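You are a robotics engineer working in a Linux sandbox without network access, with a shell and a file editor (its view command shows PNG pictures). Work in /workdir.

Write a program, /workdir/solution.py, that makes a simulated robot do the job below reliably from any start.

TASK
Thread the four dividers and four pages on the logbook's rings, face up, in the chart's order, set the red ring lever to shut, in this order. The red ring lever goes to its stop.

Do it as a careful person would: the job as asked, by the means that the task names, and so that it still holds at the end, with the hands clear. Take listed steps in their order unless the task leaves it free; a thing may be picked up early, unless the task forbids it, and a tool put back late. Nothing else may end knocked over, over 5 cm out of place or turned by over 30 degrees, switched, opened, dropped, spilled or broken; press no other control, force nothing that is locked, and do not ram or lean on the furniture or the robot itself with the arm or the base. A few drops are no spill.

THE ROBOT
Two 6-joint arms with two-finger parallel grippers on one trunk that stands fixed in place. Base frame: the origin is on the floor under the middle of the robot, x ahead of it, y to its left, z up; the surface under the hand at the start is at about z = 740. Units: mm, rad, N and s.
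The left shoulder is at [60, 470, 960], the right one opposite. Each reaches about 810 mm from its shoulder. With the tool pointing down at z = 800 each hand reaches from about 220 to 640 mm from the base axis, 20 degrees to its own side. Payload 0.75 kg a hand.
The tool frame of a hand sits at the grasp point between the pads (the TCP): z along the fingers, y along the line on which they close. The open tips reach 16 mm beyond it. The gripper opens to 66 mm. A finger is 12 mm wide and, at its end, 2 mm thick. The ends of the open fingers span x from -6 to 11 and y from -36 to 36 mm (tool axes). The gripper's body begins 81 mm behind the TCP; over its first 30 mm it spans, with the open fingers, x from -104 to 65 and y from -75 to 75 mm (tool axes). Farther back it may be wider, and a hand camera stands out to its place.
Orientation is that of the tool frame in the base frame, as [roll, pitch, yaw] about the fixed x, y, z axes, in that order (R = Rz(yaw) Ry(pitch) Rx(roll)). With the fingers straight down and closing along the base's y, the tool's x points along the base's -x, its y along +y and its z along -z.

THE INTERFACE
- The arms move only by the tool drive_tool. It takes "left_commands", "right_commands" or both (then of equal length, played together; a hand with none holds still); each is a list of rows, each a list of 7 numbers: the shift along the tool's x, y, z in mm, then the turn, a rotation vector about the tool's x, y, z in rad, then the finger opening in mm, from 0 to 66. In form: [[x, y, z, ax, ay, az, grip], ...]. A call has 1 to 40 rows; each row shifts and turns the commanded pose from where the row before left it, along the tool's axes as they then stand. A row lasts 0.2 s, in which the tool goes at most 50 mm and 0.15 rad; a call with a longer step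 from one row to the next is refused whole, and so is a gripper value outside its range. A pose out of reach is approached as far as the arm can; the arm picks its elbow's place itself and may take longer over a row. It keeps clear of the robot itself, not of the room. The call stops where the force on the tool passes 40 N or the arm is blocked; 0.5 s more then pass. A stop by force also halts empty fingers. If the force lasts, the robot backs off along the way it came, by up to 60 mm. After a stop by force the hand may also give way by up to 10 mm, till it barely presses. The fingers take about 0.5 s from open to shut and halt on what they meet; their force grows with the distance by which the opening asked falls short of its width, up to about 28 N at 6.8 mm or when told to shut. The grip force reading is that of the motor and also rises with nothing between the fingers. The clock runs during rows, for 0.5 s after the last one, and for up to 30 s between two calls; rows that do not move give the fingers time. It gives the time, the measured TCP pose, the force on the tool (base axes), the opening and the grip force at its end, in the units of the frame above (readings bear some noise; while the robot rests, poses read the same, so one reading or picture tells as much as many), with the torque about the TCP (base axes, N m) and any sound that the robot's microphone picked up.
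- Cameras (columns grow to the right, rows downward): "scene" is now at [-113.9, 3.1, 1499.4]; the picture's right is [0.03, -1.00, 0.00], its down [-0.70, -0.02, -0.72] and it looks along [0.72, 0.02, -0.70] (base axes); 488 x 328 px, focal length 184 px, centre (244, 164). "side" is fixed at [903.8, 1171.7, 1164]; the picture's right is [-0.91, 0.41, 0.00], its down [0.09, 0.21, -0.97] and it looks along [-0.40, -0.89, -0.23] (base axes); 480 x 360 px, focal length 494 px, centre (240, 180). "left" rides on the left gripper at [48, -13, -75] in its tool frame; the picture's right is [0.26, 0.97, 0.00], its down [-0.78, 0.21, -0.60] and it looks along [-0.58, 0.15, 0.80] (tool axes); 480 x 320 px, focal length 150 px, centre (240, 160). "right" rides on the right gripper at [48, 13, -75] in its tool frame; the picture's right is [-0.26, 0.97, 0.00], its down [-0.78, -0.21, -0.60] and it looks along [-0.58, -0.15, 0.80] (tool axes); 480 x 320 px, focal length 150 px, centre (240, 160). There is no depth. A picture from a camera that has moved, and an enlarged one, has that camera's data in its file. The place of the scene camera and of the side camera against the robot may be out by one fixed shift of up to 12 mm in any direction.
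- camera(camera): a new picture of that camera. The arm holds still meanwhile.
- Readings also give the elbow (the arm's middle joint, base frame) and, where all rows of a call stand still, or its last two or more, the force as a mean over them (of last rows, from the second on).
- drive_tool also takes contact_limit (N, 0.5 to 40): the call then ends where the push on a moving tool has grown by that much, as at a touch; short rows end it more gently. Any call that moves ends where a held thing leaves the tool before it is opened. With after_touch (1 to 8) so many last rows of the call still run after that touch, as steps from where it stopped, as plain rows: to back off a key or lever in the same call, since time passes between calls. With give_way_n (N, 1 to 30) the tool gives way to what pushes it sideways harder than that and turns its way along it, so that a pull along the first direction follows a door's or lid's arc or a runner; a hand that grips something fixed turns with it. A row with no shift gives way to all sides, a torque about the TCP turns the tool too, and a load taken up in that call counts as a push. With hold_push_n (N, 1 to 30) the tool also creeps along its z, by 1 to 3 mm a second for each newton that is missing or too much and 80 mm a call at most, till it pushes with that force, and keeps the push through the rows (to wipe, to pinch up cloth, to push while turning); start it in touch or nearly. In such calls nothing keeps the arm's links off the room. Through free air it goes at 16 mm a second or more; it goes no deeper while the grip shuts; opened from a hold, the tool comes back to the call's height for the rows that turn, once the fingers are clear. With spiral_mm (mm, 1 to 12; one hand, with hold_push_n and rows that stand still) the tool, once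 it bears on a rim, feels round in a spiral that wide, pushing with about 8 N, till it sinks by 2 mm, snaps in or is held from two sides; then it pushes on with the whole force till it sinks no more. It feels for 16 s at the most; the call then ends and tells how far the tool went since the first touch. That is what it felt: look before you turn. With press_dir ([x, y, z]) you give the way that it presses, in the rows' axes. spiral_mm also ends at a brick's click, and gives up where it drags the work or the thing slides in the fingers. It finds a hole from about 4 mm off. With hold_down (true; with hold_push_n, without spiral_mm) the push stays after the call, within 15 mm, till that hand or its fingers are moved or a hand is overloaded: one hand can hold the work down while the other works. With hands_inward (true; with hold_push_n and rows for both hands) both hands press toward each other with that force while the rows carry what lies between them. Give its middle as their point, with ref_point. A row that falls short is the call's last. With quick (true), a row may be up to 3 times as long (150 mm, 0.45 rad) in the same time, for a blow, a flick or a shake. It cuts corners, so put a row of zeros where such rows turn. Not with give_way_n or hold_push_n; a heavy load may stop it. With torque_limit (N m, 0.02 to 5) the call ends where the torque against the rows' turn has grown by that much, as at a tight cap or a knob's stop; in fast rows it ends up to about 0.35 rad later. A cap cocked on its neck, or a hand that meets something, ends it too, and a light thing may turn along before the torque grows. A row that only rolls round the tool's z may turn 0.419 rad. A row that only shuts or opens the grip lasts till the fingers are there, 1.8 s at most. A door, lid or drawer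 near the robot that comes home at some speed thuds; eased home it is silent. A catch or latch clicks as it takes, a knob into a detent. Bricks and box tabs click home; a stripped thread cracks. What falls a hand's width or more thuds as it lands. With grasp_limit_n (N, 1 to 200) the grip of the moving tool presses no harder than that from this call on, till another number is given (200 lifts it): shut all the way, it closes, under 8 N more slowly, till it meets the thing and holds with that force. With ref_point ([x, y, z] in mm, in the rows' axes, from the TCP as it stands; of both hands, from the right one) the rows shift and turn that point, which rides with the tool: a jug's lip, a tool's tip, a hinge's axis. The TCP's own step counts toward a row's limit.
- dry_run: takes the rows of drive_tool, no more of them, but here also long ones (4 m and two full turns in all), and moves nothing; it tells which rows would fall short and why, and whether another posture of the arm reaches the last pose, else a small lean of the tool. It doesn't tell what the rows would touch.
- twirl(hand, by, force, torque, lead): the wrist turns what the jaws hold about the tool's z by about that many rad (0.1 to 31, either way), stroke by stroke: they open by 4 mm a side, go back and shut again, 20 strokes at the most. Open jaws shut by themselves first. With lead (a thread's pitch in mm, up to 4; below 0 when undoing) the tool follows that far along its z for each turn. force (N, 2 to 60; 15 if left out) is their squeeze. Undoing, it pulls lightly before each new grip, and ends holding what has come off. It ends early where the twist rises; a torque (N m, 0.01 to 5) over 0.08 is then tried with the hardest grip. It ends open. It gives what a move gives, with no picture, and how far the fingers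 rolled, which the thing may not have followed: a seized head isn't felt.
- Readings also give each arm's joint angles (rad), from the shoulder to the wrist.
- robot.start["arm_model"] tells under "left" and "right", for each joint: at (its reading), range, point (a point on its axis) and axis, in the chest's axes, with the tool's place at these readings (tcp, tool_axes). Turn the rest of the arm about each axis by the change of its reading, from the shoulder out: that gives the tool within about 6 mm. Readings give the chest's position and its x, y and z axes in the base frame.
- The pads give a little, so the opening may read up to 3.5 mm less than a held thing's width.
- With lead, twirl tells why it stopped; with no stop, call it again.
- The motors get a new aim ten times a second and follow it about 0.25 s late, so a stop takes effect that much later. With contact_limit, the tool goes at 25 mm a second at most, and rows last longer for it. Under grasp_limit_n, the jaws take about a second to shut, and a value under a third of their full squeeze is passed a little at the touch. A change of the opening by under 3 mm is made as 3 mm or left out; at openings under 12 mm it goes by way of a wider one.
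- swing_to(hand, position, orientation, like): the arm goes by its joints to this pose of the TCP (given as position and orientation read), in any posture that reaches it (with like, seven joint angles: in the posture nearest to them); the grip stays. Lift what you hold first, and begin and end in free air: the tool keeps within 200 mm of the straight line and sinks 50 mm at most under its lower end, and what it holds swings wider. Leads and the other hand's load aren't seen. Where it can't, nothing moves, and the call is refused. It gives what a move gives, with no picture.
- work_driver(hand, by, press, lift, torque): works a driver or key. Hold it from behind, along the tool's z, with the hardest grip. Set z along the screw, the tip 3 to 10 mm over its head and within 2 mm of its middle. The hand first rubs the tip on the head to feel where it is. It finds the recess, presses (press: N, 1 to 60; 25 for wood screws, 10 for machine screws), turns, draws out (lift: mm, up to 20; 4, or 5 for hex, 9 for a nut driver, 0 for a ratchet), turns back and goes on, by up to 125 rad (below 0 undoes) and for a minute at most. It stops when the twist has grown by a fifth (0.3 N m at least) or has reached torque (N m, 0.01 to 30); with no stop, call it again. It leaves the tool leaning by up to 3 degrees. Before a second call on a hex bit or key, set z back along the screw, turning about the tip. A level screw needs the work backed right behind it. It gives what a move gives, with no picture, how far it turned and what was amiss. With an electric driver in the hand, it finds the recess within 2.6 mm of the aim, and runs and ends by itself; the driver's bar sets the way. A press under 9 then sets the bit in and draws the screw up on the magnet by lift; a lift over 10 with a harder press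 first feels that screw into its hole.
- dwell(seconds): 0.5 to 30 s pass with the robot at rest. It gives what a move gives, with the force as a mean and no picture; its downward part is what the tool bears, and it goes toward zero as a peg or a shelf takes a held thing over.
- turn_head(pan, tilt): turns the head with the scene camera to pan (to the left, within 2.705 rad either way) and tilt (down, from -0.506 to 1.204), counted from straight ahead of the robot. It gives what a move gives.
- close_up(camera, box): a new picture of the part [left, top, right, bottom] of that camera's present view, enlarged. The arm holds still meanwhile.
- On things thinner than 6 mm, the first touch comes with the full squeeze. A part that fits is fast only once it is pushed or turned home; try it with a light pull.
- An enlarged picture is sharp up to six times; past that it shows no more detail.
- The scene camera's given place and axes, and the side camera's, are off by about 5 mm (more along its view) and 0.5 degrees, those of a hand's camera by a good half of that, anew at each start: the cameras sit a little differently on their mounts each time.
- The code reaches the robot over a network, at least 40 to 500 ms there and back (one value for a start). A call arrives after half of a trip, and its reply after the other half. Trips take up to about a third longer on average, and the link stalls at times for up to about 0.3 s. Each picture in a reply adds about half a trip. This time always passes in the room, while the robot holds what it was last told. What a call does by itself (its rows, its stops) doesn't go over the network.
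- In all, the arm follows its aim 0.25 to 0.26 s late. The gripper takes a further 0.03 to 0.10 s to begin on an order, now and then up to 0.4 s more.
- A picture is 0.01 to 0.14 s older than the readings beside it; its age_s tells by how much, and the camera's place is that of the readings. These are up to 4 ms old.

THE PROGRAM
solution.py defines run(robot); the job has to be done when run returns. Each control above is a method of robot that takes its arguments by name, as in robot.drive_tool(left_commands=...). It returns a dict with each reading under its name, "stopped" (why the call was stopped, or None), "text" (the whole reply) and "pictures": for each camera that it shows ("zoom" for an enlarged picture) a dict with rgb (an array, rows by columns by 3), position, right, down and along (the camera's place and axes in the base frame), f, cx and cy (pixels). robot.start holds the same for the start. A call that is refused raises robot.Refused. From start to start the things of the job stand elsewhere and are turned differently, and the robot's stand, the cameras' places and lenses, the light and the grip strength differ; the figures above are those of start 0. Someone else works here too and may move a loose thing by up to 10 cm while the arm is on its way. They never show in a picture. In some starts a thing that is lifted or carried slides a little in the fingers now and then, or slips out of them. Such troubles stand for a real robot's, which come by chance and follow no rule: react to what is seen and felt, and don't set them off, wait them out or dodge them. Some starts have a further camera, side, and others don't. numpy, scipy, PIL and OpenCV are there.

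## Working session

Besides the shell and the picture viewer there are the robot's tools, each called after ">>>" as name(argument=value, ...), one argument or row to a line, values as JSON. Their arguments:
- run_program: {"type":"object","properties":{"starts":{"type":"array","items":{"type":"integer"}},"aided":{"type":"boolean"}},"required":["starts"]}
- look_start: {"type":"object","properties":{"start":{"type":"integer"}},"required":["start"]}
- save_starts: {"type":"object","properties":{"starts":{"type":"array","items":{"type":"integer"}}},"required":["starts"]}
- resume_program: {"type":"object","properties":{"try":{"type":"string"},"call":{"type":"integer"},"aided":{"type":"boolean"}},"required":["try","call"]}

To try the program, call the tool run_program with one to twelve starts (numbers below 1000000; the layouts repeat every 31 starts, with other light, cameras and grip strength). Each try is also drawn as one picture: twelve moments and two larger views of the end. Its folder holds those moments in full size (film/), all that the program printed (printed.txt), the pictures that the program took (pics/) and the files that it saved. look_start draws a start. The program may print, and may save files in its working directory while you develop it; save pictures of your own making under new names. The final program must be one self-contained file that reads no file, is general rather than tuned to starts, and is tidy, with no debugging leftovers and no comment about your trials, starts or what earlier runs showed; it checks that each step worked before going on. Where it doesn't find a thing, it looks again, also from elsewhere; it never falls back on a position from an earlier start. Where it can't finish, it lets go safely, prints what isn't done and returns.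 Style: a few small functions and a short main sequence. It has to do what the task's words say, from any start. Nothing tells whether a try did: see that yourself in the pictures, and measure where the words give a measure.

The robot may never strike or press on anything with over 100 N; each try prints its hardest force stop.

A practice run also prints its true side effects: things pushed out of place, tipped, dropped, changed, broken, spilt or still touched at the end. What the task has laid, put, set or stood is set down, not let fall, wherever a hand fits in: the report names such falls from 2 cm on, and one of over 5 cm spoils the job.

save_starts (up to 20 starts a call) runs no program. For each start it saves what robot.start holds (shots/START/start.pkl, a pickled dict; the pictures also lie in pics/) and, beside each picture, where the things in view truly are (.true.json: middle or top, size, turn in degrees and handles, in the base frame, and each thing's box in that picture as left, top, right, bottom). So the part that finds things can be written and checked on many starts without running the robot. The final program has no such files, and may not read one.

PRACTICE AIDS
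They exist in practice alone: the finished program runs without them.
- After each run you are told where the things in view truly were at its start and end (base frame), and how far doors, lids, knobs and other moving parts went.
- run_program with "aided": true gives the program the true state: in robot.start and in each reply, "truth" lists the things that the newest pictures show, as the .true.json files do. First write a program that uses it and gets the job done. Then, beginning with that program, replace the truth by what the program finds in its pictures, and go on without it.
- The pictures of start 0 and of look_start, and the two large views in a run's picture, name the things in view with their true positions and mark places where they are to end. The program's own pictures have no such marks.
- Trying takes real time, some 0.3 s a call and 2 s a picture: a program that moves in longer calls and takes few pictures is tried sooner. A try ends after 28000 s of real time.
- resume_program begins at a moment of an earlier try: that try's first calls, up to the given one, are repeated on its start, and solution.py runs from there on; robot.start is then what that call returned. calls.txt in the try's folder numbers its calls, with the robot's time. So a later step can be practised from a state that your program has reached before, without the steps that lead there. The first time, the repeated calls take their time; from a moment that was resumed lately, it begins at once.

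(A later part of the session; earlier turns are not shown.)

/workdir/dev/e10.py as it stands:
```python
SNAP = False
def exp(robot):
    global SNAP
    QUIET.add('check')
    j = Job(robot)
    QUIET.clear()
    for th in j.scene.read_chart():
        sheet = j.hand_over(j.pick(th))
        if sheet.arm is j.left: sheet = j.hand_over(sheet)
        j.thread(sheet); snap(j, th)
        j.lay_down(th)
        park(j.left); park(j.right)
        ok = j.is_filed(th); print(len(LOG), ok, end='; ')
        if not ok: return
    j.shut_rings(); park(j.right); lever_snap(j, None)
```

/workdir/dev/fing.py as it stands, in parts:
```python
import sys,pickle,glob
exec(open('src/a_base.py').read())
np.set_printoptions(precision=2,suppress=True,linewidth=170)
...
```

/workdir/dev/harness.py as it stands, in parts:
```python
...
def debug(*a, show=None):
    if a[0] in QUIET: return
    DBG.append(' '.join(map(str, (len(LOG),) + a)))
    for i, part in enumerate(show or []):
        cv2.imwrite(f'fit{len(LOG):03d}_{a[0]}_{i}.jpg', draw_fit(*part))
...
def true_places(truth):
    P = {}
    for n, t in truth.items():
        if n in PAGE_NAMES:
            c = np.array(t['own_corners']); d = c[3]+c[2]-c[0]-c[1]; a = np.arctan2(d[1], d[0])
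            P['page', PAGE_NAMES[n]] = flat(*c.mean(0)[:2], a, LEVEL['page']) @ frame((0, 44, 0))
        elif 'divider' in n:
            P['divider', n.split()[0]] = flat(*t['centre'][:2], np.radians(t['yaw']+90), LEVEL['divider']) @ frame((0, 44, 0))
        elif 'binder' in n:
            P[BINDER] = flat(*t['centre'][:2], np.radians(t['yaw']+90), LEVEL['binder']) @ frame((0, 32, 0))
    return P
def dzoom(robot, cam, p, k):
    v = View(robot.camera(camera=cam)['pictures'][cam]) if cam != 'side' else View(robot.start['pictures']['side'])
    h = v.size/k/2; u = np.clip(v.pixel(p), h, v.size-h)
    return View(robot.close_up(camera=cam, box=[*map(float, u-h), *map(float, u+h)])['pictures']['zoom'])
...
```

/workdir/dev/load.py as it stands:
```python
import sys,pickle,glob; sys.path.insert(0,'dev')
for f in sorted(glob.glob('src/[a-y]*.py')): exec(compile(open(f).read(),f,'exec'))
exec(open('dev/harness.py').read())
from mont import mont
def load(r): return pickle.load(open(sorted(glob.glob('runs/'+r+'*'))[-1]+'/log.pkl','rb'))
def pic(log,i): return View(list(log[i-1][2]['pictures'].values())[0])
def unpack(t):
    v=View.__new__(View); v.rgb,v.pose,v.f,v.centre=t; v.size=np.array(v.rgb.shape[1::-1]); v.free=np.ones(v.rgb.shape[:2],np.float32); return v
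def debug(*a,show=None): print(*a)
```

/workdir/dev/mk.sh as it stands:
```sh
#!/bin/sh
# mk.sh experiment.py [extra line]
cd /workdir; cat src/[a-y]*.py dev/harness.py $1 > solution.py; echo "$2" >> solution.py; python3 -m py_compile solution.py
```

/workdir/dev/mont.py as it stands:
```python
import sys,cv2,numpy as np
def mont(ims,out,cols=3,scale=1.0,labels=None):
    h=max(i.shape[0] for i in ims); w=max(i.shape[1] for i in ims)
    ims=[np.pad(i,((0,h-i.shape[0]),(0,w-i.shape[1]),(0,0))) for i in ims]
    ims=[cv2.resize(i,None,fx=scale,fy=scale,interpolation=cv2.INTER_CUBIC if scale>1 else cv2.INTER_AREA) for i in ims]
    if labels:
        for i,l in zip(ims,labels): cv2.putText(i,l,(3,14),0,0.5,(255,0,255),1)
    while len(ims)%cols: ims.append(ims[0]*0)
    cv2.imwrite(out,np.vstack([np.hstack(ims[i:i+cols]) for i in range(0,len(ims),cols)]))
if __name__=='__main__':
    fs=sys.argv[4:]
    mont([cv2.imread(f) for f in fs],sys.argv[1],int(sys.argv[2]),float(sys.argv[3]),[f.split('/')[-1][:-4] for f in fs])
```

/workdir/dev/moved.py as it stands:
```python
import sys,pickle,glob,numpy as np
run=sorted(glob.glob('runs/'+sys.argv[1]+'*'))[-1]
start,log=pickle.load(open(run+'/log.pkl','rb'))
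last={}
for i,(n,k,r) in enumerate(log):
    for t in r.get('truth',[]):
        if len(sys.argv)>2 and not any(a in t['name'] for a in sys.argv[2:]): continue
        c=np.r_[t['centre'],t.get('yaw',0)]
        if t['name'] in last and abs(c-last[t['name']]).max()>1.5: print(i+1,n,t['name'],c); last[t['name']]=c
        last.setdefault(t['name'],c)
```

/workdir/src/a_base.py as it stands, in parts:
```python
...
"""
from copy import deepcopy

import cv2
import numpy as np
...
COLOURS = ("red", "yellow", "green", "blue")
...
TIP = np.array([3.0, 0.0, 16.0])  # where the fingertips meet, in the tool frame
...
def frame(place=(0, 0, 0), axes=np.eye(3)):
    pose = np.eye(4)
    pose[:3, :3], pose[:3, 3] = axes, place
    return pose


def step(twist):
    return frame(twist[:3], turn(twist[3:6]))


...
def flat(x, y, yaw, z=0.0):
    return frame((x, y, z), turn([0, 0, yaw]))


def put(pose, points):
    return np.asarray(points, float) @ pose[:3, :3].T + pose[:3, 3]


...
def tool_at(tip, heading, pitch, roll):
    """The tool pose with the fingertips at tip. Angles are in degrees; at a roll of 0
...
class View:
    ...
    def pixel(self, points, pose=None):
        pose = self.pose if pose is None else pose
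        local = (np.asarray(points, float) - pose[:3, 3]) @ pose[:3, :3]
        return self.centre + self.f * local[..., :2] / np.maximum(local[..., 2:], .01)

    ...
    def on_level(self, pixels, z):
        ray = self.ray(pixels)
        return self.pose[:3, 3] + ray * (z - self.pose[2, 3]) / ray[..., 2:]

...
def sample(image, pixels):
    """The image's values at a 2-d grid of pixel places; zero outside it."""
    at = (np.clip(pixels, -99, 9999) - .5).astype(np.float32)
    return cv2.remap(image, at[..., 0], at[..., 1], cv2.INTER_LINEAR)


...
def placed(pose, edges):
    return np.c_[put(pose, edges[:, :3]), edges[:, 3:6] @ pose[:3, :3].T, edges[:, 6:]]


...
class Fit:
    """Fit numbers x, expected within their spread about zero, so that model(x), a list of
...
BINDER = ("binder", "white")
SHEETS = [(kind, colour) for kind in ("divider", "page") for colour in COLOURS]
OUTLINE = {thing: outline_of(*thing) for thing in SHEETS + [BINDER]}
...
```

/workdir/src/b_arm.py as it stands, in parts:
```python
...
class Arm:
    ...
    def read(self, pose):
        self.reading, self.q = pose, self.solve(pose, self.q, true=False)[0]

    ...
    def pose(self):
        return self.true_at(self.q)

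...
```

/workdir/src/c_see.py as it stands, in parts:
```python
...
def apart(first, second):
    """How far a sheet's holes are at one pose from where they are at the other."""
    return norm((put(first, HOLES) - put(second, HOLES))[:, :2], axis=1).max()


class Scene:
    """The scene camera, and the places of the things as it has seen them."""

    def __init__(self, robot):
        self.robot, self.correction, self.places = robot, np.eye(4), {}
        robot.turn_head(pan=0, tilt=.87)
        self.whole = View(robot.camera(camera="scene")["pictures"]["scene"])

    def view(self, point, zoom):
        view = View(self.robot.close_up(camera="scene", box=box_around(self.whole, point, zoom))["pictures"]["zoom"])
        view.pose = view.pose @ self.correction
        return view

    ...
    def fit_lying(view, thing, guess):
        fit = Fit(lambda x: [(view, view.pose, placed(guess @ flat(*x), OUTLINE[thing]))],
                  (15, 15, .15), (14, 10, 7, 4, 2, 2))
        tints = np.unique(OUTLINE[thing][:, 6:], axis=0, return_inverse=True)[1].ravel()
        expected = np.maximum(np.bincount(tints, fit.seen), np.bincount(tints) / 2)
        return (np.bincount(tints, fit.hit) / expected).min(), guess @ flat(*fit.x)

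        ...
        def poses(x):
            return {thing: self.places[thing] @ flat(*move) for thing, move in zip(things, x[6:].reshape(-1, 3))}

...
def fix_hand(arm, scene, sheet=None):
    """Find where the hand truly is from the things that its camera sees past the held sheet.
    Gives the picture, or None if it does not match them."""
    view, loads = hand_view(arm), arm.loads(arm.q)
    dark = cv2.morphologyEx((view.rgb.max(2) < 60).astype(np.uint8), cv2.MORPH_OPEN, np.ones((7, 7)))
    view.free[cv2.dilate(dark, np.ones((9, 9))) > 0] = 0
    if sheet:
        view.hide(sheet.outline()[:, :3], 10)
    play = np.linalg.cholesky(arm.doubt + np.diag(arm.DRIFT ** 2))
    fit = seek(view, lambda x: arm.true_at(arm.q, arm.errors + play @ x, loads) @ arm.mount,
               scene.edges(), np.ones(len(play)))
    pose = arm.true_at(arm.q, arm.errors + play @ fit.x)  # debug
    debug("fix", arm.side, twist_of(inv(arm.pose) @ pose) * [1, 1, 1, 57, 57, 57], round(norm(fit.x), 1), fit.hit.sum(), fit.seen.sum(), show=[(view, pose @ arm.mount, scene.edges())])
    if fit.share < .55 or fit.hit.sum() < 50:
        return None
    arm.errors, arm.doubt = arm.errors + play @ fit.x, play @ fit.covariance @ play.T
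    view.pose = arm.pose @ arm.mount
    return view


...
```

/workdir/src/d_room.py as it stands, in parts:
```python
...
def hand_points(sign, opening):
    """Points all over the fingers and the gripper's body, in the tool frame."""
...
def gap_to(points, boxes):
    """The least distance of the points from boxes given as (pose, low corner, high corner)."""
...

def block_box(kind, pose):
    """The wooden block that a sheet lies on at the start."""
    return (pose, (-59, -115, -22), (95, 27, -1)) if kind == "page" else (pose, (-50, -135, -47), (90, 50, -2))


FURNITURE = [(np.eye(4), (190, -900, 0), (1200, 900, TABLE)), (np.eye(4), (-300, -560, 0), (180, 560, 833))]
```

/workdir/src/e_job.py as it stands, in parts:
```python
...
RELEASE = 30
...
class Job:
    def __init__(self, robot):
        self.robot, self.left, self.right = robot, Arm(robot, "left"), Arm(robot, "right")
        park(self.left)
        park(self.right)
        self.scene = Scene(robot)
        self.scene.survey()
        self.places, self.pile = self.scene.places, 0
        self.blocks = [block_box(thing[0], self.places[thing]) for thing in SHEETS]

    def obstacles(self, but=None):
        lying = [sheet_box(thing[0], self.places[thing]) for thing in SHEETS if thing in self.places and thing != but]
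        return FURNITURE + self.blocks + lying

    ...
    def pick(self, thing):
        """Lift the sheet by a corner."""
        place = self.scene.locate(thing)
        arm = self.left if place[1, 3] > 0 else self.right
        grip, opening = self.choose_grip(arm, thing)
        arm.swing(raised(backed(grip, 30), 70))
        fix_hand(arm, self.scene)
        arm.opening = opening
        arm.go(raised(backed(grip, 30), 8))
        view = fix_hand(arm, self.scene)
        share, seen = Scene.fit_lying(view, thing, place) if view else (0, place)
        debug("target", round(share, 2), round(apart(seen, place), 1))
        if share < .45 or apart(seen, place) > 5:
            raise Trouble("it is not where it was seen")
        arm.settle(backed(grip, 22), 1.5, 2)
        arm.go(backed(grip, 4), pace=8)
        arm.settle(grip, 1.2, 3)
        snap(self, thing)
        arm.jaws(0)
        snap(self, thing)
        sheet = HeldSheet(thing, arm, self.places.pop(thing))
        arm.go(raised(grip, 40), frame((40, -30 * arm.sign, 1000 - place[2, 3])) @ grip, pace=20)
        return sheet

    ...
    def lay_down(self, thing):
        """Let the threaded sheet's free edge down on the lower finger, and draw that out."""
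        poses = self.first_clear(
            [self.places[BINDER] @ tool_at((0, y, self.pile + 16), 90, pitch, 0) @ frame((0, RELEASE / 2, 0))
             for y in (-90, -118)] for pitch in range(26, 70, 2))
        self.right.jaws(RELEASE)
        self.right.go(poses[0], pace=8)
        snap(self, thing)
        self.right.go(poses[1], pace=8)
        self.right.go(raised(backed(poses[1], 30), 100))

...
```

View /tmp/a.png

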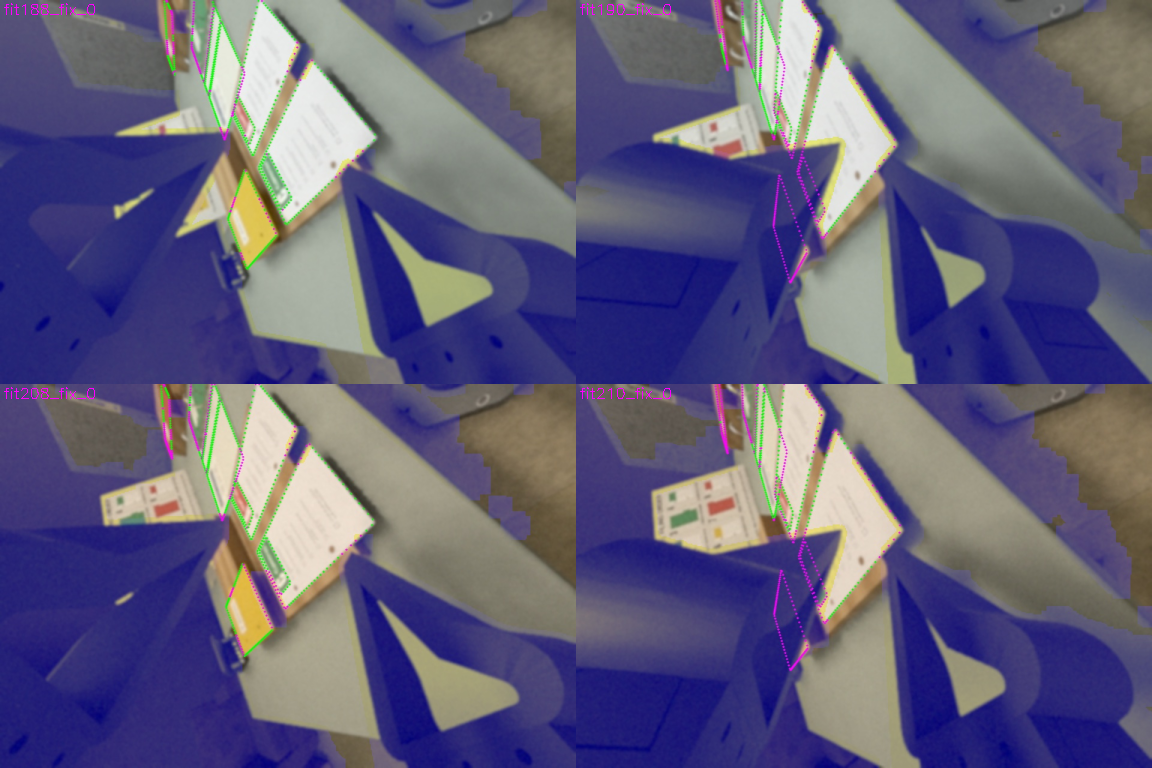

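```bash
cd /workdir && cat > dev/top.py <<'EOF'
exec(open('dev/load.py').read())
def top(v,z,x0,x1,y0,y1,k=2):
    X,Y=np.meshgrid(np.arange(x1,x0,-1/k),np.arange(y1,y0,-1/k),indexing='ij')
    im=sample(v.rgb,v.pixel(np.stack([X,Y,0*X+z],-1)))
    im=np.ascontiguousarray((255*(im[...,::-1]/255)**.7).astype(np.uint8))
    for x in range(x0,x1,20):
        r=int((x1-x)*k); cv2.putText(im,str(x),(0,r+4),0,.35,(255,0,255))
        for y in range(y0,y1,20):
            cv2.circle(im,(int((y1-y)*k),r),1,(255,0,255),-1)
    for y in range(y0,y1,40): cv2.putText(im,str(y),(int((y1-y)*k)-15,10),0,.35,(255,0,255))
    return im
EOF
python3 - <<'EOF'
exec(open('dev/top.py').read())
s,log=load('018_start1')
ims=[]
for i in range(5,16):
    if log[i-1][0]=='close_up': v=pic(log,i); print(i,v.on_level(v.size/2,785))
def V(i):
    v=pic(log,i); v.pose=v.pose@step(np.array([-.3,-5.2,-8.8,-.1/57,.1/57,-.1/57])); return v
def mix(ids,*a):
    out=None
    for i in ids:
        im=top(V(i),*a)
        if out is None: out=im
        else:
            m=cv2.erode((im.max(2)>0).astype(np.uint8),np.ones((5,5)))>0; out[m]=im[m]
    return out
cv2.imwrite('/tmp/a.png',np.hstack([mix(range(5,15),785,440,700,180,560),mix(range(5,15),785,440,700,-520,-140)]))
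EOF
```

```text
5 [397.1   0.2 785. ]
6 [ 570.9 -245.2  785. ]
7 [552.5 435.3 785. ]
8 [568.1 287.7 785. ]
9 [568.1 287.7 785. ]
10 [386.1 280.2 785. ]
11 [ 383.9 -379.6  785. ]
12 [386.2 408.7 785. ]
13 [ 384.9 -251.7  785. ]
14 [441.1  24.  785. ]
15 [903.5  34.  785. ]
```

View /tmp/a.png

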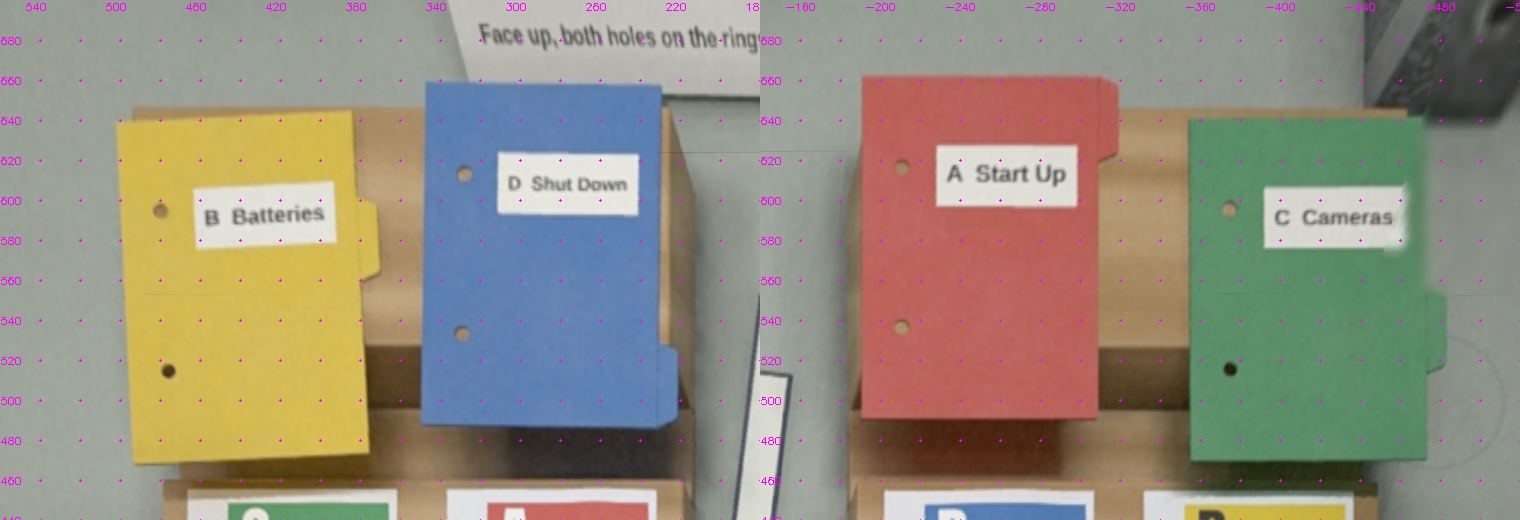

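```bash
cd /workdir && python3 - <<'EOF'
d=open('src/d_room.py').read()
i=d.index("def block_box"); k=d.index("FURNITURE")
d=d[:i]+'''def rack_boxes(page):
    """The wooden block under a page, the one for the divider behind it, and their base."""
    return [(page, (-60, -117, -22), (95, 19, -1)), (page, (141, -117, -22), (263, 19, 23)),
            (page, (95, -117, -22), (141, 19, -14))]


'''+d[k:]
open('src/d_room.py','w').write(d)
e=open('src/e_job.py').read()
e=e.replace('''self.blocks = [block_box(thing[0], self.places[thing]) for thing in SHEETS]''','''self.blocks = [box for colour in COLOURS for box in rack_boxes(self.places["page", colour])]''')
e=e.replace('''            [self.places[BINDER] @ tool_at((0, y, self.pile + 16), 90, pitch, 0) @ frame((0, RELEASE / 2, 0))
             for y in (-90, -118)] for pitch in range(26, 70, 2))''','''            [self.places[BINDER] @ tool_at((0, y, self.pile + height), heading, pitch, 0) @ frame((0, RELEASE / 2, 0))
             for y in (-88, -116)] for height, heading, pitch in product(range(15, 50, 5), (90, 70, 50), range(30, 58, 3)))
        debug("lay", put(inv(self.places[BINDER]) @ poses[0], TIP - (0, RELEASE / 2, 0))[2] - self.pile)''')
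e=e.replace('''        share, seen = Scene.fit_lying(view, thing, place) if view else (0, place)
        debug("target", round(share, 2), round(apart(seen, place), 1))
        if share < .45 or apart(seen, place) > 5:
''','''        if not view or not lies_at(view, thing, place):
''')
open('src/e_job.py','w').write(e)
a=open('src/a_base.py').read()
a=a.replace("from copy import deepcopy\n","from copy import deepcopy\nfrom itertools import product\n")
open('src/a_base.py','w').write(a)
c=open('src/c_see.py').read()
c=c.replace('''    dark = cv2.morphologyEx((view.rgb.max(2) < 60).astype(np.uint8), cv2.MORPH_OPEN, np.ones((7, 7)))
    view.free[cv2.dilate(dark, np.ones((9, 9))) > 0] = 0
''','''    view.free[cv2.dilate(view.rgb.max(2), np.ones((9, 9))) < 70] = 0
''')
c=c.replace('''class Scene:''','''def lies_at(view, thing, pose):
    fit = Fit(lambda x: [(view, view.pose, placed(pose @ flat(*x), OUTLINE[thing]))], (5, 5, .05), (5, 3, 2))
    debug("target", round(fit.share, 2), fit.x)
    return fit.share > .5 and apart(pose, pose @ flat(*fit.x)) < 5


class Scene:''')
open('src/c_see.py','w').write(c)
EOF
dev/mk.sh dev/e10.py
```

```text
(no output)
```

>>> run_program(
  starts=[2,3,0],
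  aided=true,
)

```text
start 2: the program ran to its end; ended at 517 s after 290 calls; force stops 0; side effects: none; picture: runs/019_start2/film.png
truly, at the start (base frame, mm): blue divider middle [564.0, 279.0, 786.0], turned -93.0 degrees; shut down page middle [380.0, -254.0, 762.0], its own corners [[294.0, -204.0, 761.0], [294.0, -312.0, 762.0], [465.0, -312.0, 762.0], [465.0, -204.0, 762.0]], 100% lying open; green divider middle [549.0, -412.0, 786.0], turned -92.0 degrees; cameras page middle [380.0, 436.0, 762.0], its own corners [[295.0, 486.0, 761.0], [295.0, 378.0, 761.0], [466.0, 378.0, 762.0], [466.0, 486.0, 762.0]], 100% lying open; yellow divider middle [566.0, 442.0, 786.0], turned -94.0 degrees; batteries page middle [380.0, -388.0, 762.0], its own corners [[294.0, -338.0, 761.0], [294.0, -446.0, 761.0], [465.0, -446.0, 762.0], [465.0, -338.0, 762.0]], 100% lying open; red divider middle [560.0, -251.0, 786.0], turned -90.0 degrees; start up page middle [380.0, 302.0, 762.0], its own corners [[295.0, 352.0, 761.0], [295.0, 244.0, 761.0], [466.0, 244.0, 762.0], [466.0, 352.0, 762.0]], 100% lying open; logbook binder middle [459.0, -68.0, 756.0], turned -94.0 degrees; red ring lever middle [377.0, 1.0, 751.0], turned to 45.0 degrees (shut 0.0, open 45.0); logbook front cover middle [472.0, 137.0, 741.0], turned to -0.0 degrees (shut 90.0, open 0.0); logbook ring bow middle [464.0, 9.0, 774.0], turned to 45.0 degrees (shut 0.0, open 45.0); logbook spine middle [466.0, 35.0, 741.0], turned to -0.0 degrees (shut 90.0, open 0.0)
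truly, at the end (base frame, mm): blue divider middle [455.0, -79.0, 744.0], turned -96.0 degrees; shut down page middle [457.0, -76.0, 745.0], its own corners [[376.0, -18.0, 745.0], [367.0, -126.0, 746.0], [537.0, -141.0, 745.0], [546.0, -33.0, 745.0]], 100% lying open; green divider middle [455.0, -79.0, 746.0], turned -96.0 degrees; cameras page middle [456.0, -75.0, 748.0], its own corners [[377.0, -17.0, 751.0], [365.0, -124.0, 748.0], [536.0, -141.0, 748.0], [546.0, -34.0, 747.0]], 100% lying open; yellow divider middle [566.0, 442.0, 786.0], turned -94.0 degrees; batteries page middle [381.0, -386.0, 762.0], its own corners [[299.0, -329.0, 761.0], [291.0, -437.0, 760.0], [462.0, -450.0, 762.0], [470.0, -342.0, 762.0]], 100% lying open; red divider middle [559.0, -251.0, 786.0], turned -90.0 degrees; start up page middle [380.0, 302.0, 762.0], its own corners [[295.0, 352.0, 761.0], [295.0, 244.0, 761.0], [466.0, 244.0, 762.0], [466.0, 352.0, 762.0]], 100% lying open; logbook binder middle [459.0, -67.0, 756.0], turned -94.0 degrees; red ring lever middle [377.0, 2.0, 751.0], turned to 45.0 degrees (shut 0.0, open 45.0); hole punch lever middle [820.0, 468.0, 798.0], turned to -0.0 degrees (shut 0.0, open 16.0); hole punch middle [830.0, 470.0, 759.0], turned -78.0 degrees; logbook front cover middle [473.0, 138.0, 741.0], turned to -0.0 degrees (shut 90.0, open 0.0)
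truly, parts that move: red ring lever turns from 0 (shut) to 45 (open) degrees: 45 at the start, 45 to 45 on the way, 45 at the end; logbook front cover turns from 90 (shut) to 0 (open) degrees: -0 at the start, -0 to -0 on the way, -0 at the end; logbook ring bow turns from 0 (shut) to 45 (open) degrees: 45 at the start, 45 to 45 on the way, 45 at the end; logbook spine turns from 90 (shut) to 0 (open) degrees: -0 at the start, -0 to -0 on the way, -0 at the end; hole punch lever turns from 0 (shut) to 16 (open) degrees: -0 at the start, -0 to -0 on the way, -0 at the end
65 True; 160 True; 220 True; 285 True; 290 TROUBLE it is not where it was seen pick

start 3: the program ran to its end; ended at 622 s after 437 calls; force stops 0; side effects: none; picture: runs/019_start3/film.png
truly, at the start (base frame, mm): blue divider middle [565.0, 286.0, 786.0], turned -91.0 degrees; shut down page middle [380.0, -254.0, 762.0], its own corners [[295.0, -204.0, 761.0], [294.0, -312.0, 762.0], [465.0, -312.0, 762.0], [465.0, -204.0, 762.0]], 100% lying open; green divider middle [558.0, -407.0, 786.0], turned -91.0 degrees; cameras page middle [380.0, 436.0, 762.0], its own corners [[295.0, 486.0, 761.0], [295.0, 378.0, 761.0], [465.0, 378.0, 762.0], [465.0, 486.0, 762.0]], 100% lying open; yellow divider middle [564.0, 455.0, 786.0], turned -87.0 degrees; batteries page middle [380.0, -388.0, 762.0], its own corners [[295.0, -338.0, 761.0], [295.0, -446.0, 761.0], [465.0, -446.0, 762.0], [465.0, -338.0, 762.0]], 100% lying open; red divider middle [569.0, -247.0, 786.0], turned -91.0 degrees; start up page middle [380.0, 302.0, 762.0], its own corners [[295.0, 352.0, 761.0], [295.0, 244.0, 761.0], [465.0, 244.0, 762.0], [465.0, 352.0, 762.0]], 100% lying open;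 logbook binder middle [510.0, -64.0, 756.0], turned -88.0 degrees; red ring lever middle [420.0, -3.0, 751.0], turned to 45.0 degrees (shut 0.0, open 45.0); logbook ring bow middle [507.0, 13.0, 774.0], turned to 45.0 degrees (shut 0.0, open 45.0); logbook spine middle [506.0, 39.0, 741.0], turned to -0.0 degrees (shut 90.0, open 0.0); logbook front cover middle [502.0, 141.0, 741.0], turned to -0.0 degrees (shut 90.0, open 0.0)
truly, at the end (base frame, mm): blue divider middle [507.0, -72.0, 744.0], turned -90.0 degrees; shut down page middle [508.0, -68.0, 745.0], its own corners [[422.0, -18.0, 745.0], [423.0, -126.0, 745.0], [594.0, -125.0, 745.0], [593.0, -17.0, 745.0]], 100% lying open; green divider middle [507.0, -73.0, 746.0], turned -90.0 degrees; cameras page middle [508.0, -69.0, 747.0], its own corners [[423.0, -20.0, 746.0], [424.0, -128.0, 746.0], [595.0, -125.0, 747.0], [593.0, -17.0, 747.0]], 100% lying open; yellow divider middle [510.0, -71.0, 748.0], turned -89.0 degrees; batteries page middle [507.0, -69.0, 749.0], its own corners [[421.0, -18.0, 749.0], [422.0, -126.0, 752.0], [592.0, -127.0, 749.0], [593.0, -19.0, 749.0]], 100% lying open; red divider middle [506.0, -73.0, 751.0], turned -90.0 degrees; start up page middle [380.0, 302.0, 762.0], its own corners [[295.0, 352.0, 761.0], [295.0, 244.0, 761.0], [465.0, 244.0, 762.0], [465.0, 352.0, 762.0]], 100% lying open; logbook binder middle [509.0, -60.0, 756.0], turned -88.0 degrees; red ring lever middle [421.0, 1.0, 751.0], turned to 45.0 degrees (shut 0.0, open 45.0)
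truly, parts that move: red ring lever turns from 0 (shut) to 45 (open) degrees: 45 at the start, 45 to 45 on the way, 45 at the end; logbook ring bow turns from 0 (shut) to 45 (open) degrees: 45 at the start, 45 to 45 on the way, 45 at the end; logbook spine turns from 90 (shut) to 0 (open) degrees: -0 at the start, -0 to -0 on the way, -0 at the end; logbook front cover turns from 90 (shut) to 0 (open) degrees: -0 at the start, -0 to -0 on the way, -0 at the end; hole punch lever turns from 0 (shut) to 16 (open) degrees: -0 at the start, -0 to -0 on the way, -0 at the end
64 True; 123 True; 188 True; 239 True; 290 True; 377 True; 437 False;

start 0: the program ran to its end; ended at 353 s after 226 calls; force stops 1, the hardest at 44 N; side effects: none; picture: runs/019_start0/film.png
truly, at the start (base frame, mm): blue divider middle [500.0, 218.0, 786.0], turned -88.0 degrees; shut down page middle [330.0, -304.0, 762.0], its own corners [[244.0, -254.0, 761.0], [244.0, -362.0, 762.0], [415.0, -362.0, 762.0], [415.0, -254.0, 762.0]], 100% lying open; green divider middle [505.0, -462.0, 786.0], turned -82.0 degrees; cameras page middle [330.0, 386.0, 762.0], its own corners [[245.0, 436.0, 761.0], [245.0, 328.0, 761.0], [416.0, 328.0, 762.0], [416.0, 436.0, 762.0]], 100% lying open; yellow divider middle [518.0, 390.0, 786.0], turned -90.0 degrees; batteries page middle [330.0, -438.0, 762.0], its own corners [[244.0, -388.0, 761.0], [244.0, -496.0, 761.0], [415.0, -496.0, 762.0], [415.0, -388.0, 762.0]], 100% lying open; red divider middle [506.0, -278.0, 786.0], turned -83.0 degrees; start up page middle [330.0, 252.0, 762.0], its own corners [[245.0, 302.0, 761.0], [245.0, 194.0, 761.0], [416.0, 194.0, 762.0], [416.0, 302.0, 762.0]], 100% lying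 open; logbook binder middle [457.0, -108.0, 756.0], turned -90.0 degrees; red ring lever middle [371.0, -43.0, 751.0], turned to 45.0 degrees (shut 0.0, open 45.0); logbook ring bow middle [457.0, -31.0, 774.0], turned to 45.0 degrees (shut 0.0, open 45.0); logbook front cover middle [458.0, 98.0, 741.0], turned to -0.0 degrees (shut 90.0, open 0.0); logbook spine middle [458.0, -5.0, 741.0], turned to -0.0 degrees (shut 90.0, open 0.0); filing chart middle [750.0, 4.0, 873.0], turned -98.0 degrees
truly, at the end (base frame, mm): blue divider middle [455.0, -116.0, 744.0], turned -91.0 degrees; shut down page middle [456.0, -112.0, 745.0], its own corners [[372.0, -60.0, 745.0], [370.0, -168.0, 746.0], [540.0, -172.0, 745.0], [543.0, -64.0, 745.0]], 100% lying open; green divider middle [455.0, -118.0, 746.0], turned -91.0 degrees; cameras page middle [330.0, 386.0, 762.0], its own corners [[245.0, 436.0, 761.0], [245.0, 328.0, 761.0], [416.0, 328.0, 762.0], [416.0, 436.0, 762.0]], 100% lying open; yellow divider middle [518.0, 390.0, 786.0], turned -90.0 degrees; batteries page middle [330.0, -438.0, 762.0], its own corners [[244.0, -388.0, 761.0], [244.0, -496.0, 761.0], [415.0, -496.0, 762.0], [415.0, -388.0, 762.0]], 100% lying open; red divider middle [506.0, -278.0, 786.0], turned -83.0 degrees; start up page middle [330.0, 252.0, 762.0], its own corners [[245.0, 302.0, 761.0], [245.0, 194.0, 761.0], [416.0, 194.0, 762.0], [416.0, 302.0, 762.0]], 100% lying open; logbook binder middle [458.0, -105.0, 756.0], turned -90.0 degrees; red ring lever middle [371.0, -41.0, 751.0], turned to 45.0 degrees (shut 0.0, open 45.0); logbook front cover middle [459.0, 100.0, 741.0], turned to -0.0 degrees (shut 90.0, open 0.0)
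truly, parts that move: red ring lever turns from 0 (shut) to 45 (open) degrees: 45 at the start, 45 to 45 on the way, 45 at the end; logbook ring bow turns from 0 (shut) to 45 (open) degrees: 45 at the start, 45 to 45 on the way, 45 at the end; logbook front cover turns from 90 (shut) to 0 (open) degrees: -0 at the start, -0 to -0 on the way, -0 at the end; logbook spine turns from 90 (shut) to 0 (open) degrees: -0 at the start, -0 to -0 on the way, -0 at the end; hole punch lever turns from 0 (shut) to 16 (open) degrees: -0 at the start, -0 to -0 on the way, -0 at the end
64 True; 151 True; 216 True; 226 STOPPED stopped in row 3 (left hand): the force on the tool passed its limit at 44 N (the readings are from after the stop); the commanded pose is now the measured one
226 TROUBLE the left arm was stopped: stopped in row 3 (left hand): the force on the tool passed its limit at 44 N (the readings are from after the stop); the commanded pose is now the measured one pick
```

```bash
cd /workdir; for r in runs/019*; do echo $r; grep -E "HOLES|lever" $r/dbg.txt | cut -c1-150; done
```

```text
runs/019_start0
56 HOLES [ -1.8  -0.3 -12.1  -1.9   0.1 -11.9]
120 HOLES [ 0.8  4.  -3.1  0.5  4.6 -3.8]
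143 HOLES [  0.7  -1.2 -12.    0.3  -0.7 -12.9]
208 HOLES [ -0.2  -0.3 -13.4  -0.2  -0.1 -13.3]
runs/019_start2
57 HOLES [ -0.6   0.3 -14.3  -1.3   0.  -13.4]
118 HOLES [ 3.2  6.2 -3.9  2.3  4.9 -2.8]
134 HOLES [ 0.4  7.9 -5.9 -0.4  7.5 -4.5]
152 HOLES [ -1.   -1.  -12.4  -1.1  -0.9 -12.9]
212 HOLES [ -1.6  -1.  -13.5  -1.4  -1.  -13.1]
266 HOLES [ -0.6   4.4  -2.9  -0.7   0.3 -12.8]
277 HOLES [ -1.2  -1.5 -12.1  -1.2  -0.3 -10.8]
runs/019_start3
56 HOLES [ 1.1 -0.3 -8.8 -0.4  0.8 -6.7]
115 HOLES [  0.2  -0.8 -12.5   0.1  -1.2 -11.6]
180 HOLES [ -1.5  -0.4 -14.1  -1.6  -0.7 -14.3]
231 HOLES [  1.6   0.1 -10.2   1.   -0.3  -9.1]
282 HOLES [  0.7  -0.2 -11.3   0.3  -0.4 -10.8]
358 HOLES [ 2.4  1.7 -0.7  1.4  1.8 -3.3]
369 HOLES [ -0.5  -1.1 -12.   -0.7  -0.6 -12.2]
429 HOLES [ -0.9   0.2 -10.9  -1.1  -0.3 -10.5]
```

```bash
cd /workdir && awk '$1>=100 && $1<=152' runs/019_start2/dbg.txt | grep -iE "holes|pitch" | cut -c1-150;  tail -n 4 runs/019_start{2,3,0}/dbg.txt | cut -c1-150; python3 dev/mont.py /tmp/a.png 2 0.65 runs/019_start2/fit1{15,18,34}_sheet*
```

```text
106 pitch 32
115 holes [ 0.8  5.   1.9 -0.1  5.2  2.5]
118 HOLES [ 3.2  6.2 -3.9  2.3  4.9 -2.8]
126 holes [ 1.5 -0.2 -2.2  1.  -0.3 -3.4]
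131 holes [ 0.8  5.7  2.3 -0.1  6.   3.1]
134 HOLES [ 0.4  7.9 -5.9 -0.4  7.5 -4.5]
142 holes [ 2.1  2.1  0.1  1.2  0.2 -1.3]
146 holes [0.9 3.5 0.1 0.  6.9 3.7]
149 holes [ 0.5  6.1  2.8 -0.2  6.4  3. ]
152 HOLES [ -1.   -1.  -12.4  -1.1  -0.9 -12.9]
152 pitch 45
==> runs/019_start2/dbg.txt <==
286 check ('divider', 'yellow') 0.93 [ 0.  0. -0.]
286 grip ('divider', 'yellow') [ 0.  30.  36.   0.  34.   7.  13.8]
288 fix left [ 3.4 -0.1 -2.4  0.3  0.1 -0.2] 2.6 88 150
290 fix left [ 0.2  0.6  0.1 -0.2  0.1 -0.2] 0.8 56 103

==> runs/019_start3/dbg.txt <==
429 pitch 57
429 lay 15.000000000000076
436 check ('binder', 'white') 0.97 [-0.1 -0.1  0. ]
437 check ('divider', 'red') 0.9 [-3.6 -0.5 -1.8]

==> runs/019_start0/dbg.txt <==
219 grip ('page', 'green') [ 3.  90.  44.   0.  26.   6.9 11.4]
221 fix left [ 0.6 -3.6  4.7  0.5  0.5 -0.1] 2.3 570 655
223 fix left [ 0.2 -0.7  0.5  0.   0.2 -0.1] 0.8 490 623
223 target 0.97 [ 0.2 -0.5 -0. ]
```

View /tmp/a.png

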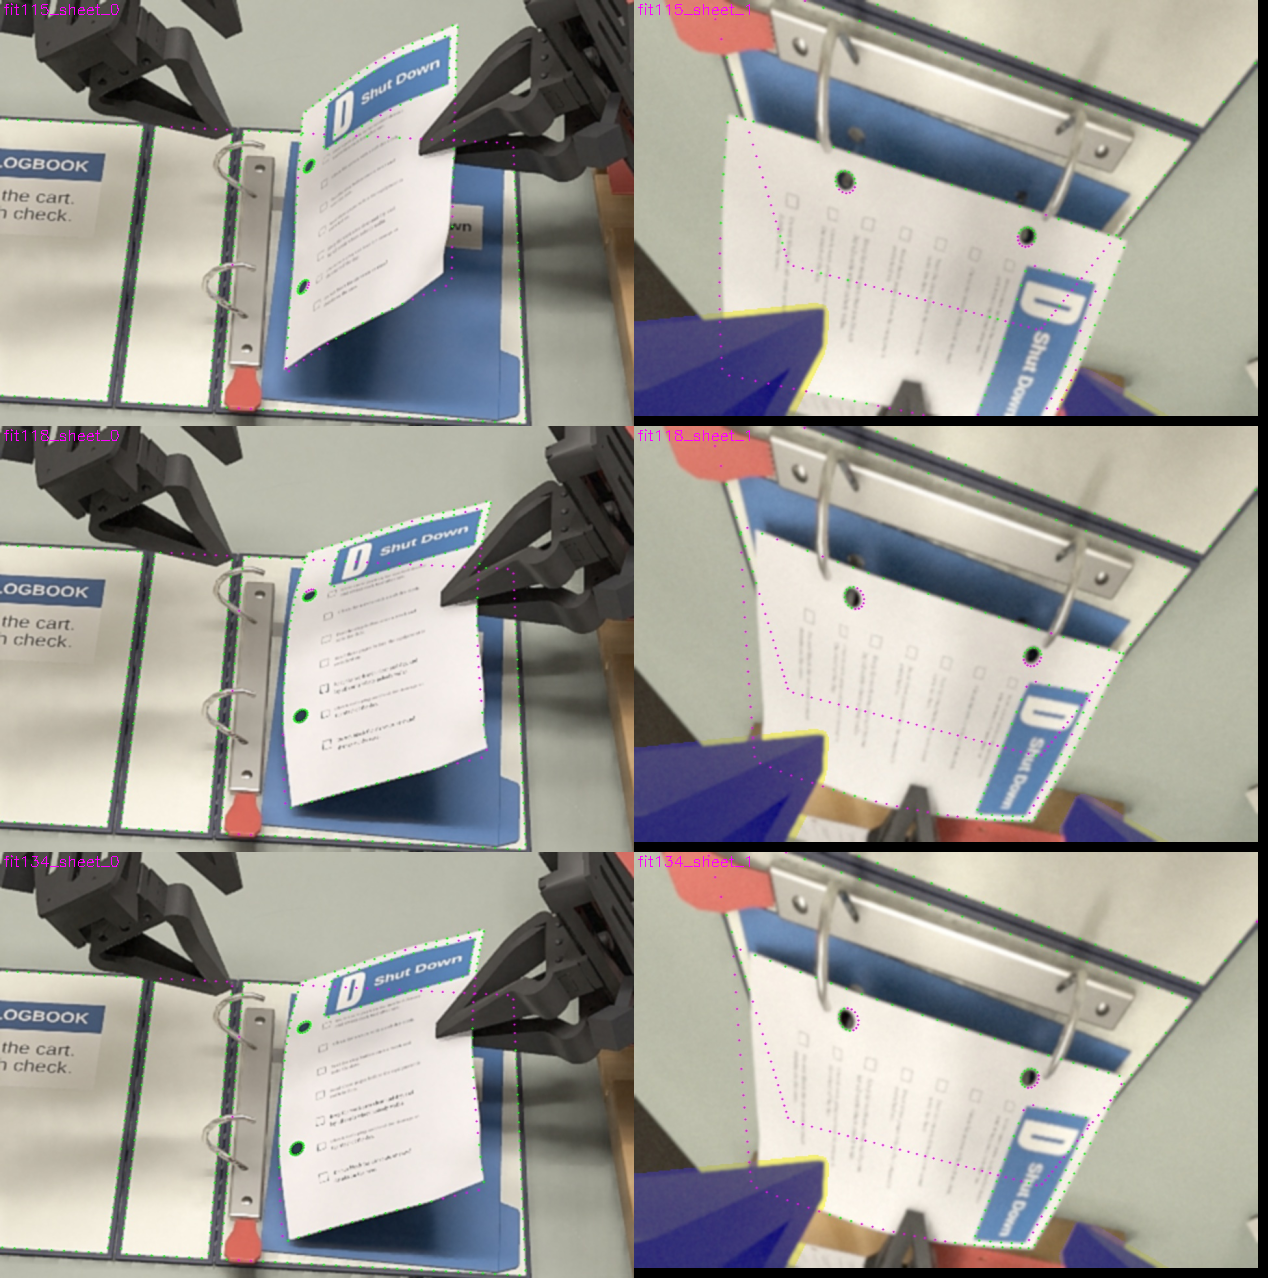

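```bash
cd /workdir && awk '$1>=115 && $1<=131' runs/019_start2/dbg.txt | grep sheet | cut -d'|' -f2; python3 dev/moved.py 019_start2 batteries binder; python3 - <<'EOF'
exec(open('dev/load.py').read())
s,log=load('019_start2'); tr=pickle.load(open('runs/019_start2/track.pkl','rb'))
for i,side,pose,op,err in tr:
    if 107<=i<=131:
        T={t['name']:t for t in log[i-1][2]['truth']}
        B=true_places({'b binder':T['logbook binder']})[BINDER]
        print(i, put(inv(B)@pose,TIP), put(inv(B),T['shut down page']['own_corners']).round().astype(int).tolist())
s,log=load('019_start0'); tr=pickle.load(open('runs/019_start0/track.pkl','rb'))
for i,side,pose,op,err in tr[-5:]:
    f,b=hand_points(1,op); b=put(pose,b); g=[gap_to([p],FURNITURE) for p in b]
    print(i,put(pose,TIP),log[i-1][2]['left_force'],min(g),b[np.argmin(g)])
EOF
python3 dev/mont.py /tmp/a.png 2 0.6 runs/019_start2/fit2{88,90}* runs/019_start3/fit437* runs/019_start0/fit223*; ls runs/019_start0/film
```

```text
 [ 0.7 -0.3  0.1 -0.2  0.  -0.1  0.2  0.5 -0.1 -0.8] 0.76 [ 0.8 -0.9  0.1 -0.1 -0.8  1.2] [23, 25]
 [  0.1  -1.1   0.4 -15.4  -0.1   0.2 -12.9  -0.1   3.4   0.9] 0.76 [ 1.9 -0.3 -0.2  1.  -0.7  1.8] [25, 21]
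 [  0.1   0.5   0.2   5.6  -0.6   0.4   6.1   0.1  -0.6 -10.5] 0.57 [ 1.2 -0.6 -1.3 -4.1  0.1  0.3] [12, 17]
 [-0.7  1.1 -0.4  9.5  0.7 -0.4  6.7 -0.3 -2.4  9.6] 0.75 [ 0.4 -0.7  0.4 -0.1 -0.4  1. ] [27, 30]
 [ 0.4 -0.  -0.3  0.3  0.1 -0.   0.   0.6 -0.2 -0.1] 0.78 [ 0.9 -0.8  0.3 -0.1 -0.8  1.1] [26, 25]
74 drive_tool batteries page [ 379. -386.  763.    0.]
77 drive_tool batteries page [ 381. -386.  762.    0.]
107 [  5.7 -52.8 125.9] [[-88, 13, 64], [-85, -58, 145], [85, -66, 133], [83, 12, 59]]
108 [  8.  -53.3 101.7] [[-85, 11, 38], [-82, -58, 120], [87, -66, 110], [86, 11, 36]]
111 [  9.1 -53.4  88.8] [[-83, 12, 25], [-82, -58, 107], [88, -67, 97], [87, 11, 23]]
112 [  6.7 -54.4  86.8] [[-87, 10, 24], [-84, -59, 106], [85, -67, 95], [84, 10, 20]]
113 [  8.4 -53.6  88.6] [[-84, 12, 25], [-82, -58, 106], [87, -67, 97], [86, 11, 23]]
116 [  9.1 -66.1  68.4] [[-80, 8, 9], [-82, -83, 68], [85, -87, 62], [86, 8, 12]]
119 [  9.3 -53.8  98.9] [[-84, 11, 35], [-81, -59, 117], [88, -67, 107], [87, 10, 33]]
122 [ 12.3 -62.5  84.9] [[-82, 4, 24], [-79, -69, 103], [90, -76, 91], [90, 5, 21]]
123 [ 11.  -61.5  83.6] [[-83, 5, 22], [-80, -67, 102], [89, -75, 90], [88, 6, 19]]
124 [ 10.  -59.5  83.1] [[-84, 6, 21], [-81, -65, 102], [88, -72, 90], [87, 5, 16]]
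127 [  7.1 -53.1  88.5] [[-86, 11, 25], [-83, -58, 107], [86, -66, 97], [84, 12, 22]]
128 [  8.4 -53.   88.1] [[-84, 11, 24], [-82, -58, 106], [87, -66, 97], [86, 11, 22]]
129 [  8.4 -52.8  88.7] [[-84, 12, 25], [-82, -58, 106], [87, -66, 97], [86, 12, 23]]
220 [263.6 442.5 850.5] [1.7, 0.8, 2.2] 74.51683362058839 [248.7 563.8 861.6]
222 [263.5 439.1 789.7] [-1.1, -1.7, 2.5] 34.47577900303681 [206.2 504.7 855.4]
224 [263.7 436.9 772.8] [0.3, 0.4, -1.1] 25.998251061324908 [205.4 501.8 838.3]
225 [262.  436.9 771.9] [0.9, 0.5, -2.1] 24.71908448852109 [204.2 501.5 838.2]
226 [265.6 429.1 765.7] [-1.4, -1.7, 2.9] 26.552370061217573 [206.6 493.3 831.4]
00_0s.png
01_12s.png
02_41s.png
03_59s.png
04_88s.png
05_106s.png
06_136s.png
07_165s.png
08_207s.png
09_251s.png
10_310s.png
11_353s.png
```

View /tmp/a.png

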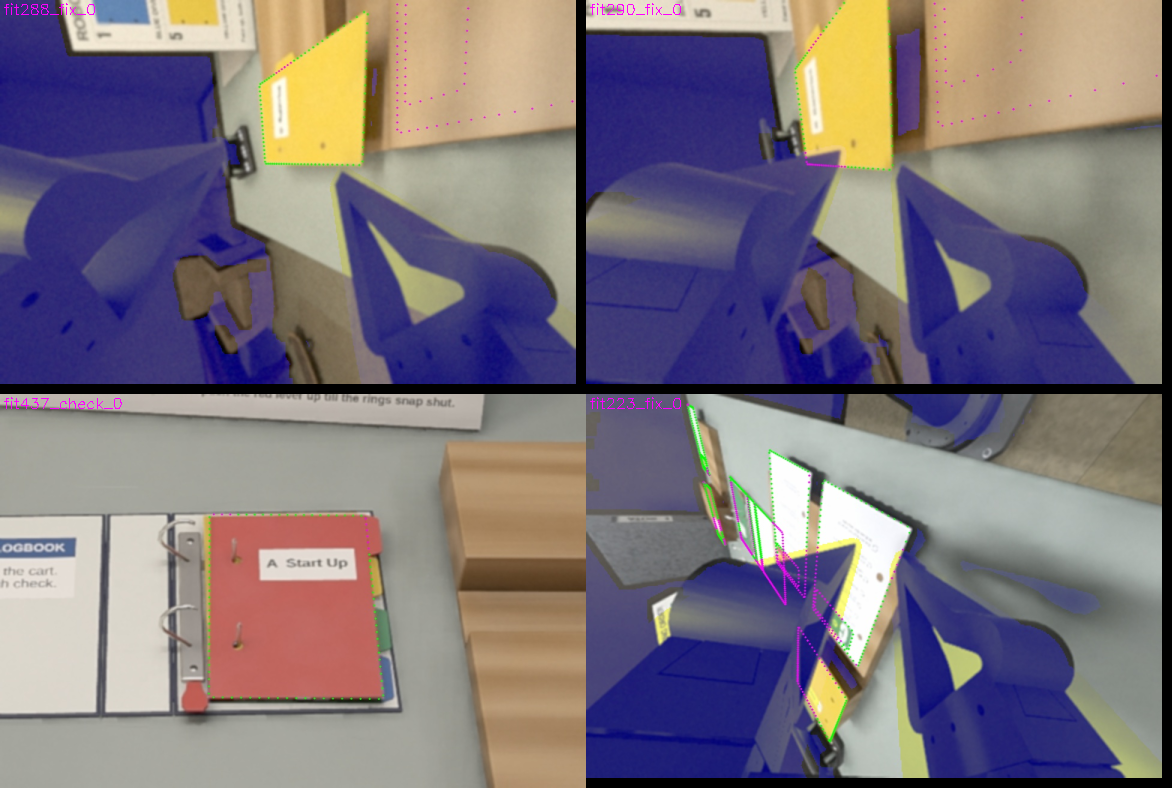

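```bash
cd /workdir && cat > dev/e11.py <<'EOF'
def exp(robot):
    dzoom(robot, 'side', np.array([230, 480, 830.]), 2.5)
    robot.turn_head(pan=.8, tilt=.9)
    dzoom(robot, 'scene', np.array([230, 500, 830.]), 2.5)
EOF
dev/mk.sh dev/e11.py; python3 - <<'EOF'
exec(open('/workdir/dev/load.py').read())
s,log=load('019_start0')
print(np.array(log[225][1]['left_commands'])*[1,1,1,57,57,57,1]); print(log[225][2]['text'][:900])
EOF
```

```text
[[ 0.1 -1.   6.8  0.3  0.1 -0.  26. ]
 [ 0.1 -1.   6.8  0.3  0.1 -0.  26. ]
 [ 0.1 -0.9  6.8  0.3  0.1 -0.  26. ]]
time: 353.1
left_position: [254.1, 437.1, 775.6]
left_orientation: [-2.346, -0.035, 3.114]
left_force: [-1.4, -1.7, 2.9]
left_ft_torque: [0.13, -0.03, 0.04]
left_width: 25.5
left_gripper_force: 0.0
left_joint angles: [-0.496, 0.415, 0.0, 2.541, 0.88, 0.904, -1.323]
left_elbow: [215.0, 553.0, 1209.9]
right_position: [327.0, -469.6, 1040.2]
right_orientation: [3.105, -0.017, -3.087]
right_force: [1.1, 0.0, 0.4]
right_ft_torque: [-0.02, 0.14, 0.0]
right_width: 65.5
right_gripper_force: 0.0
right_joint angles: [-0.026, -0.288, 0.0, 1.941, 0.037, 1.51, -0.082]
right_elbow: [32.1, -469.1, 1264.9]
left joints allow a turn about the tool's z of: [1.745, -2.094]
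chest position: [0.0, -0.1, 960.0]
chest axes: [[1.0, -0.0001, 0.0], [0.0001, 1.0, 0.0001], [0.0, -0.0001, 1.0]]
head pan, tilt: [-0.002, 0.869]
stops so far: 1, the hardest at 44 N
stopped in row 3 (left hand): the force on the tool pass
```

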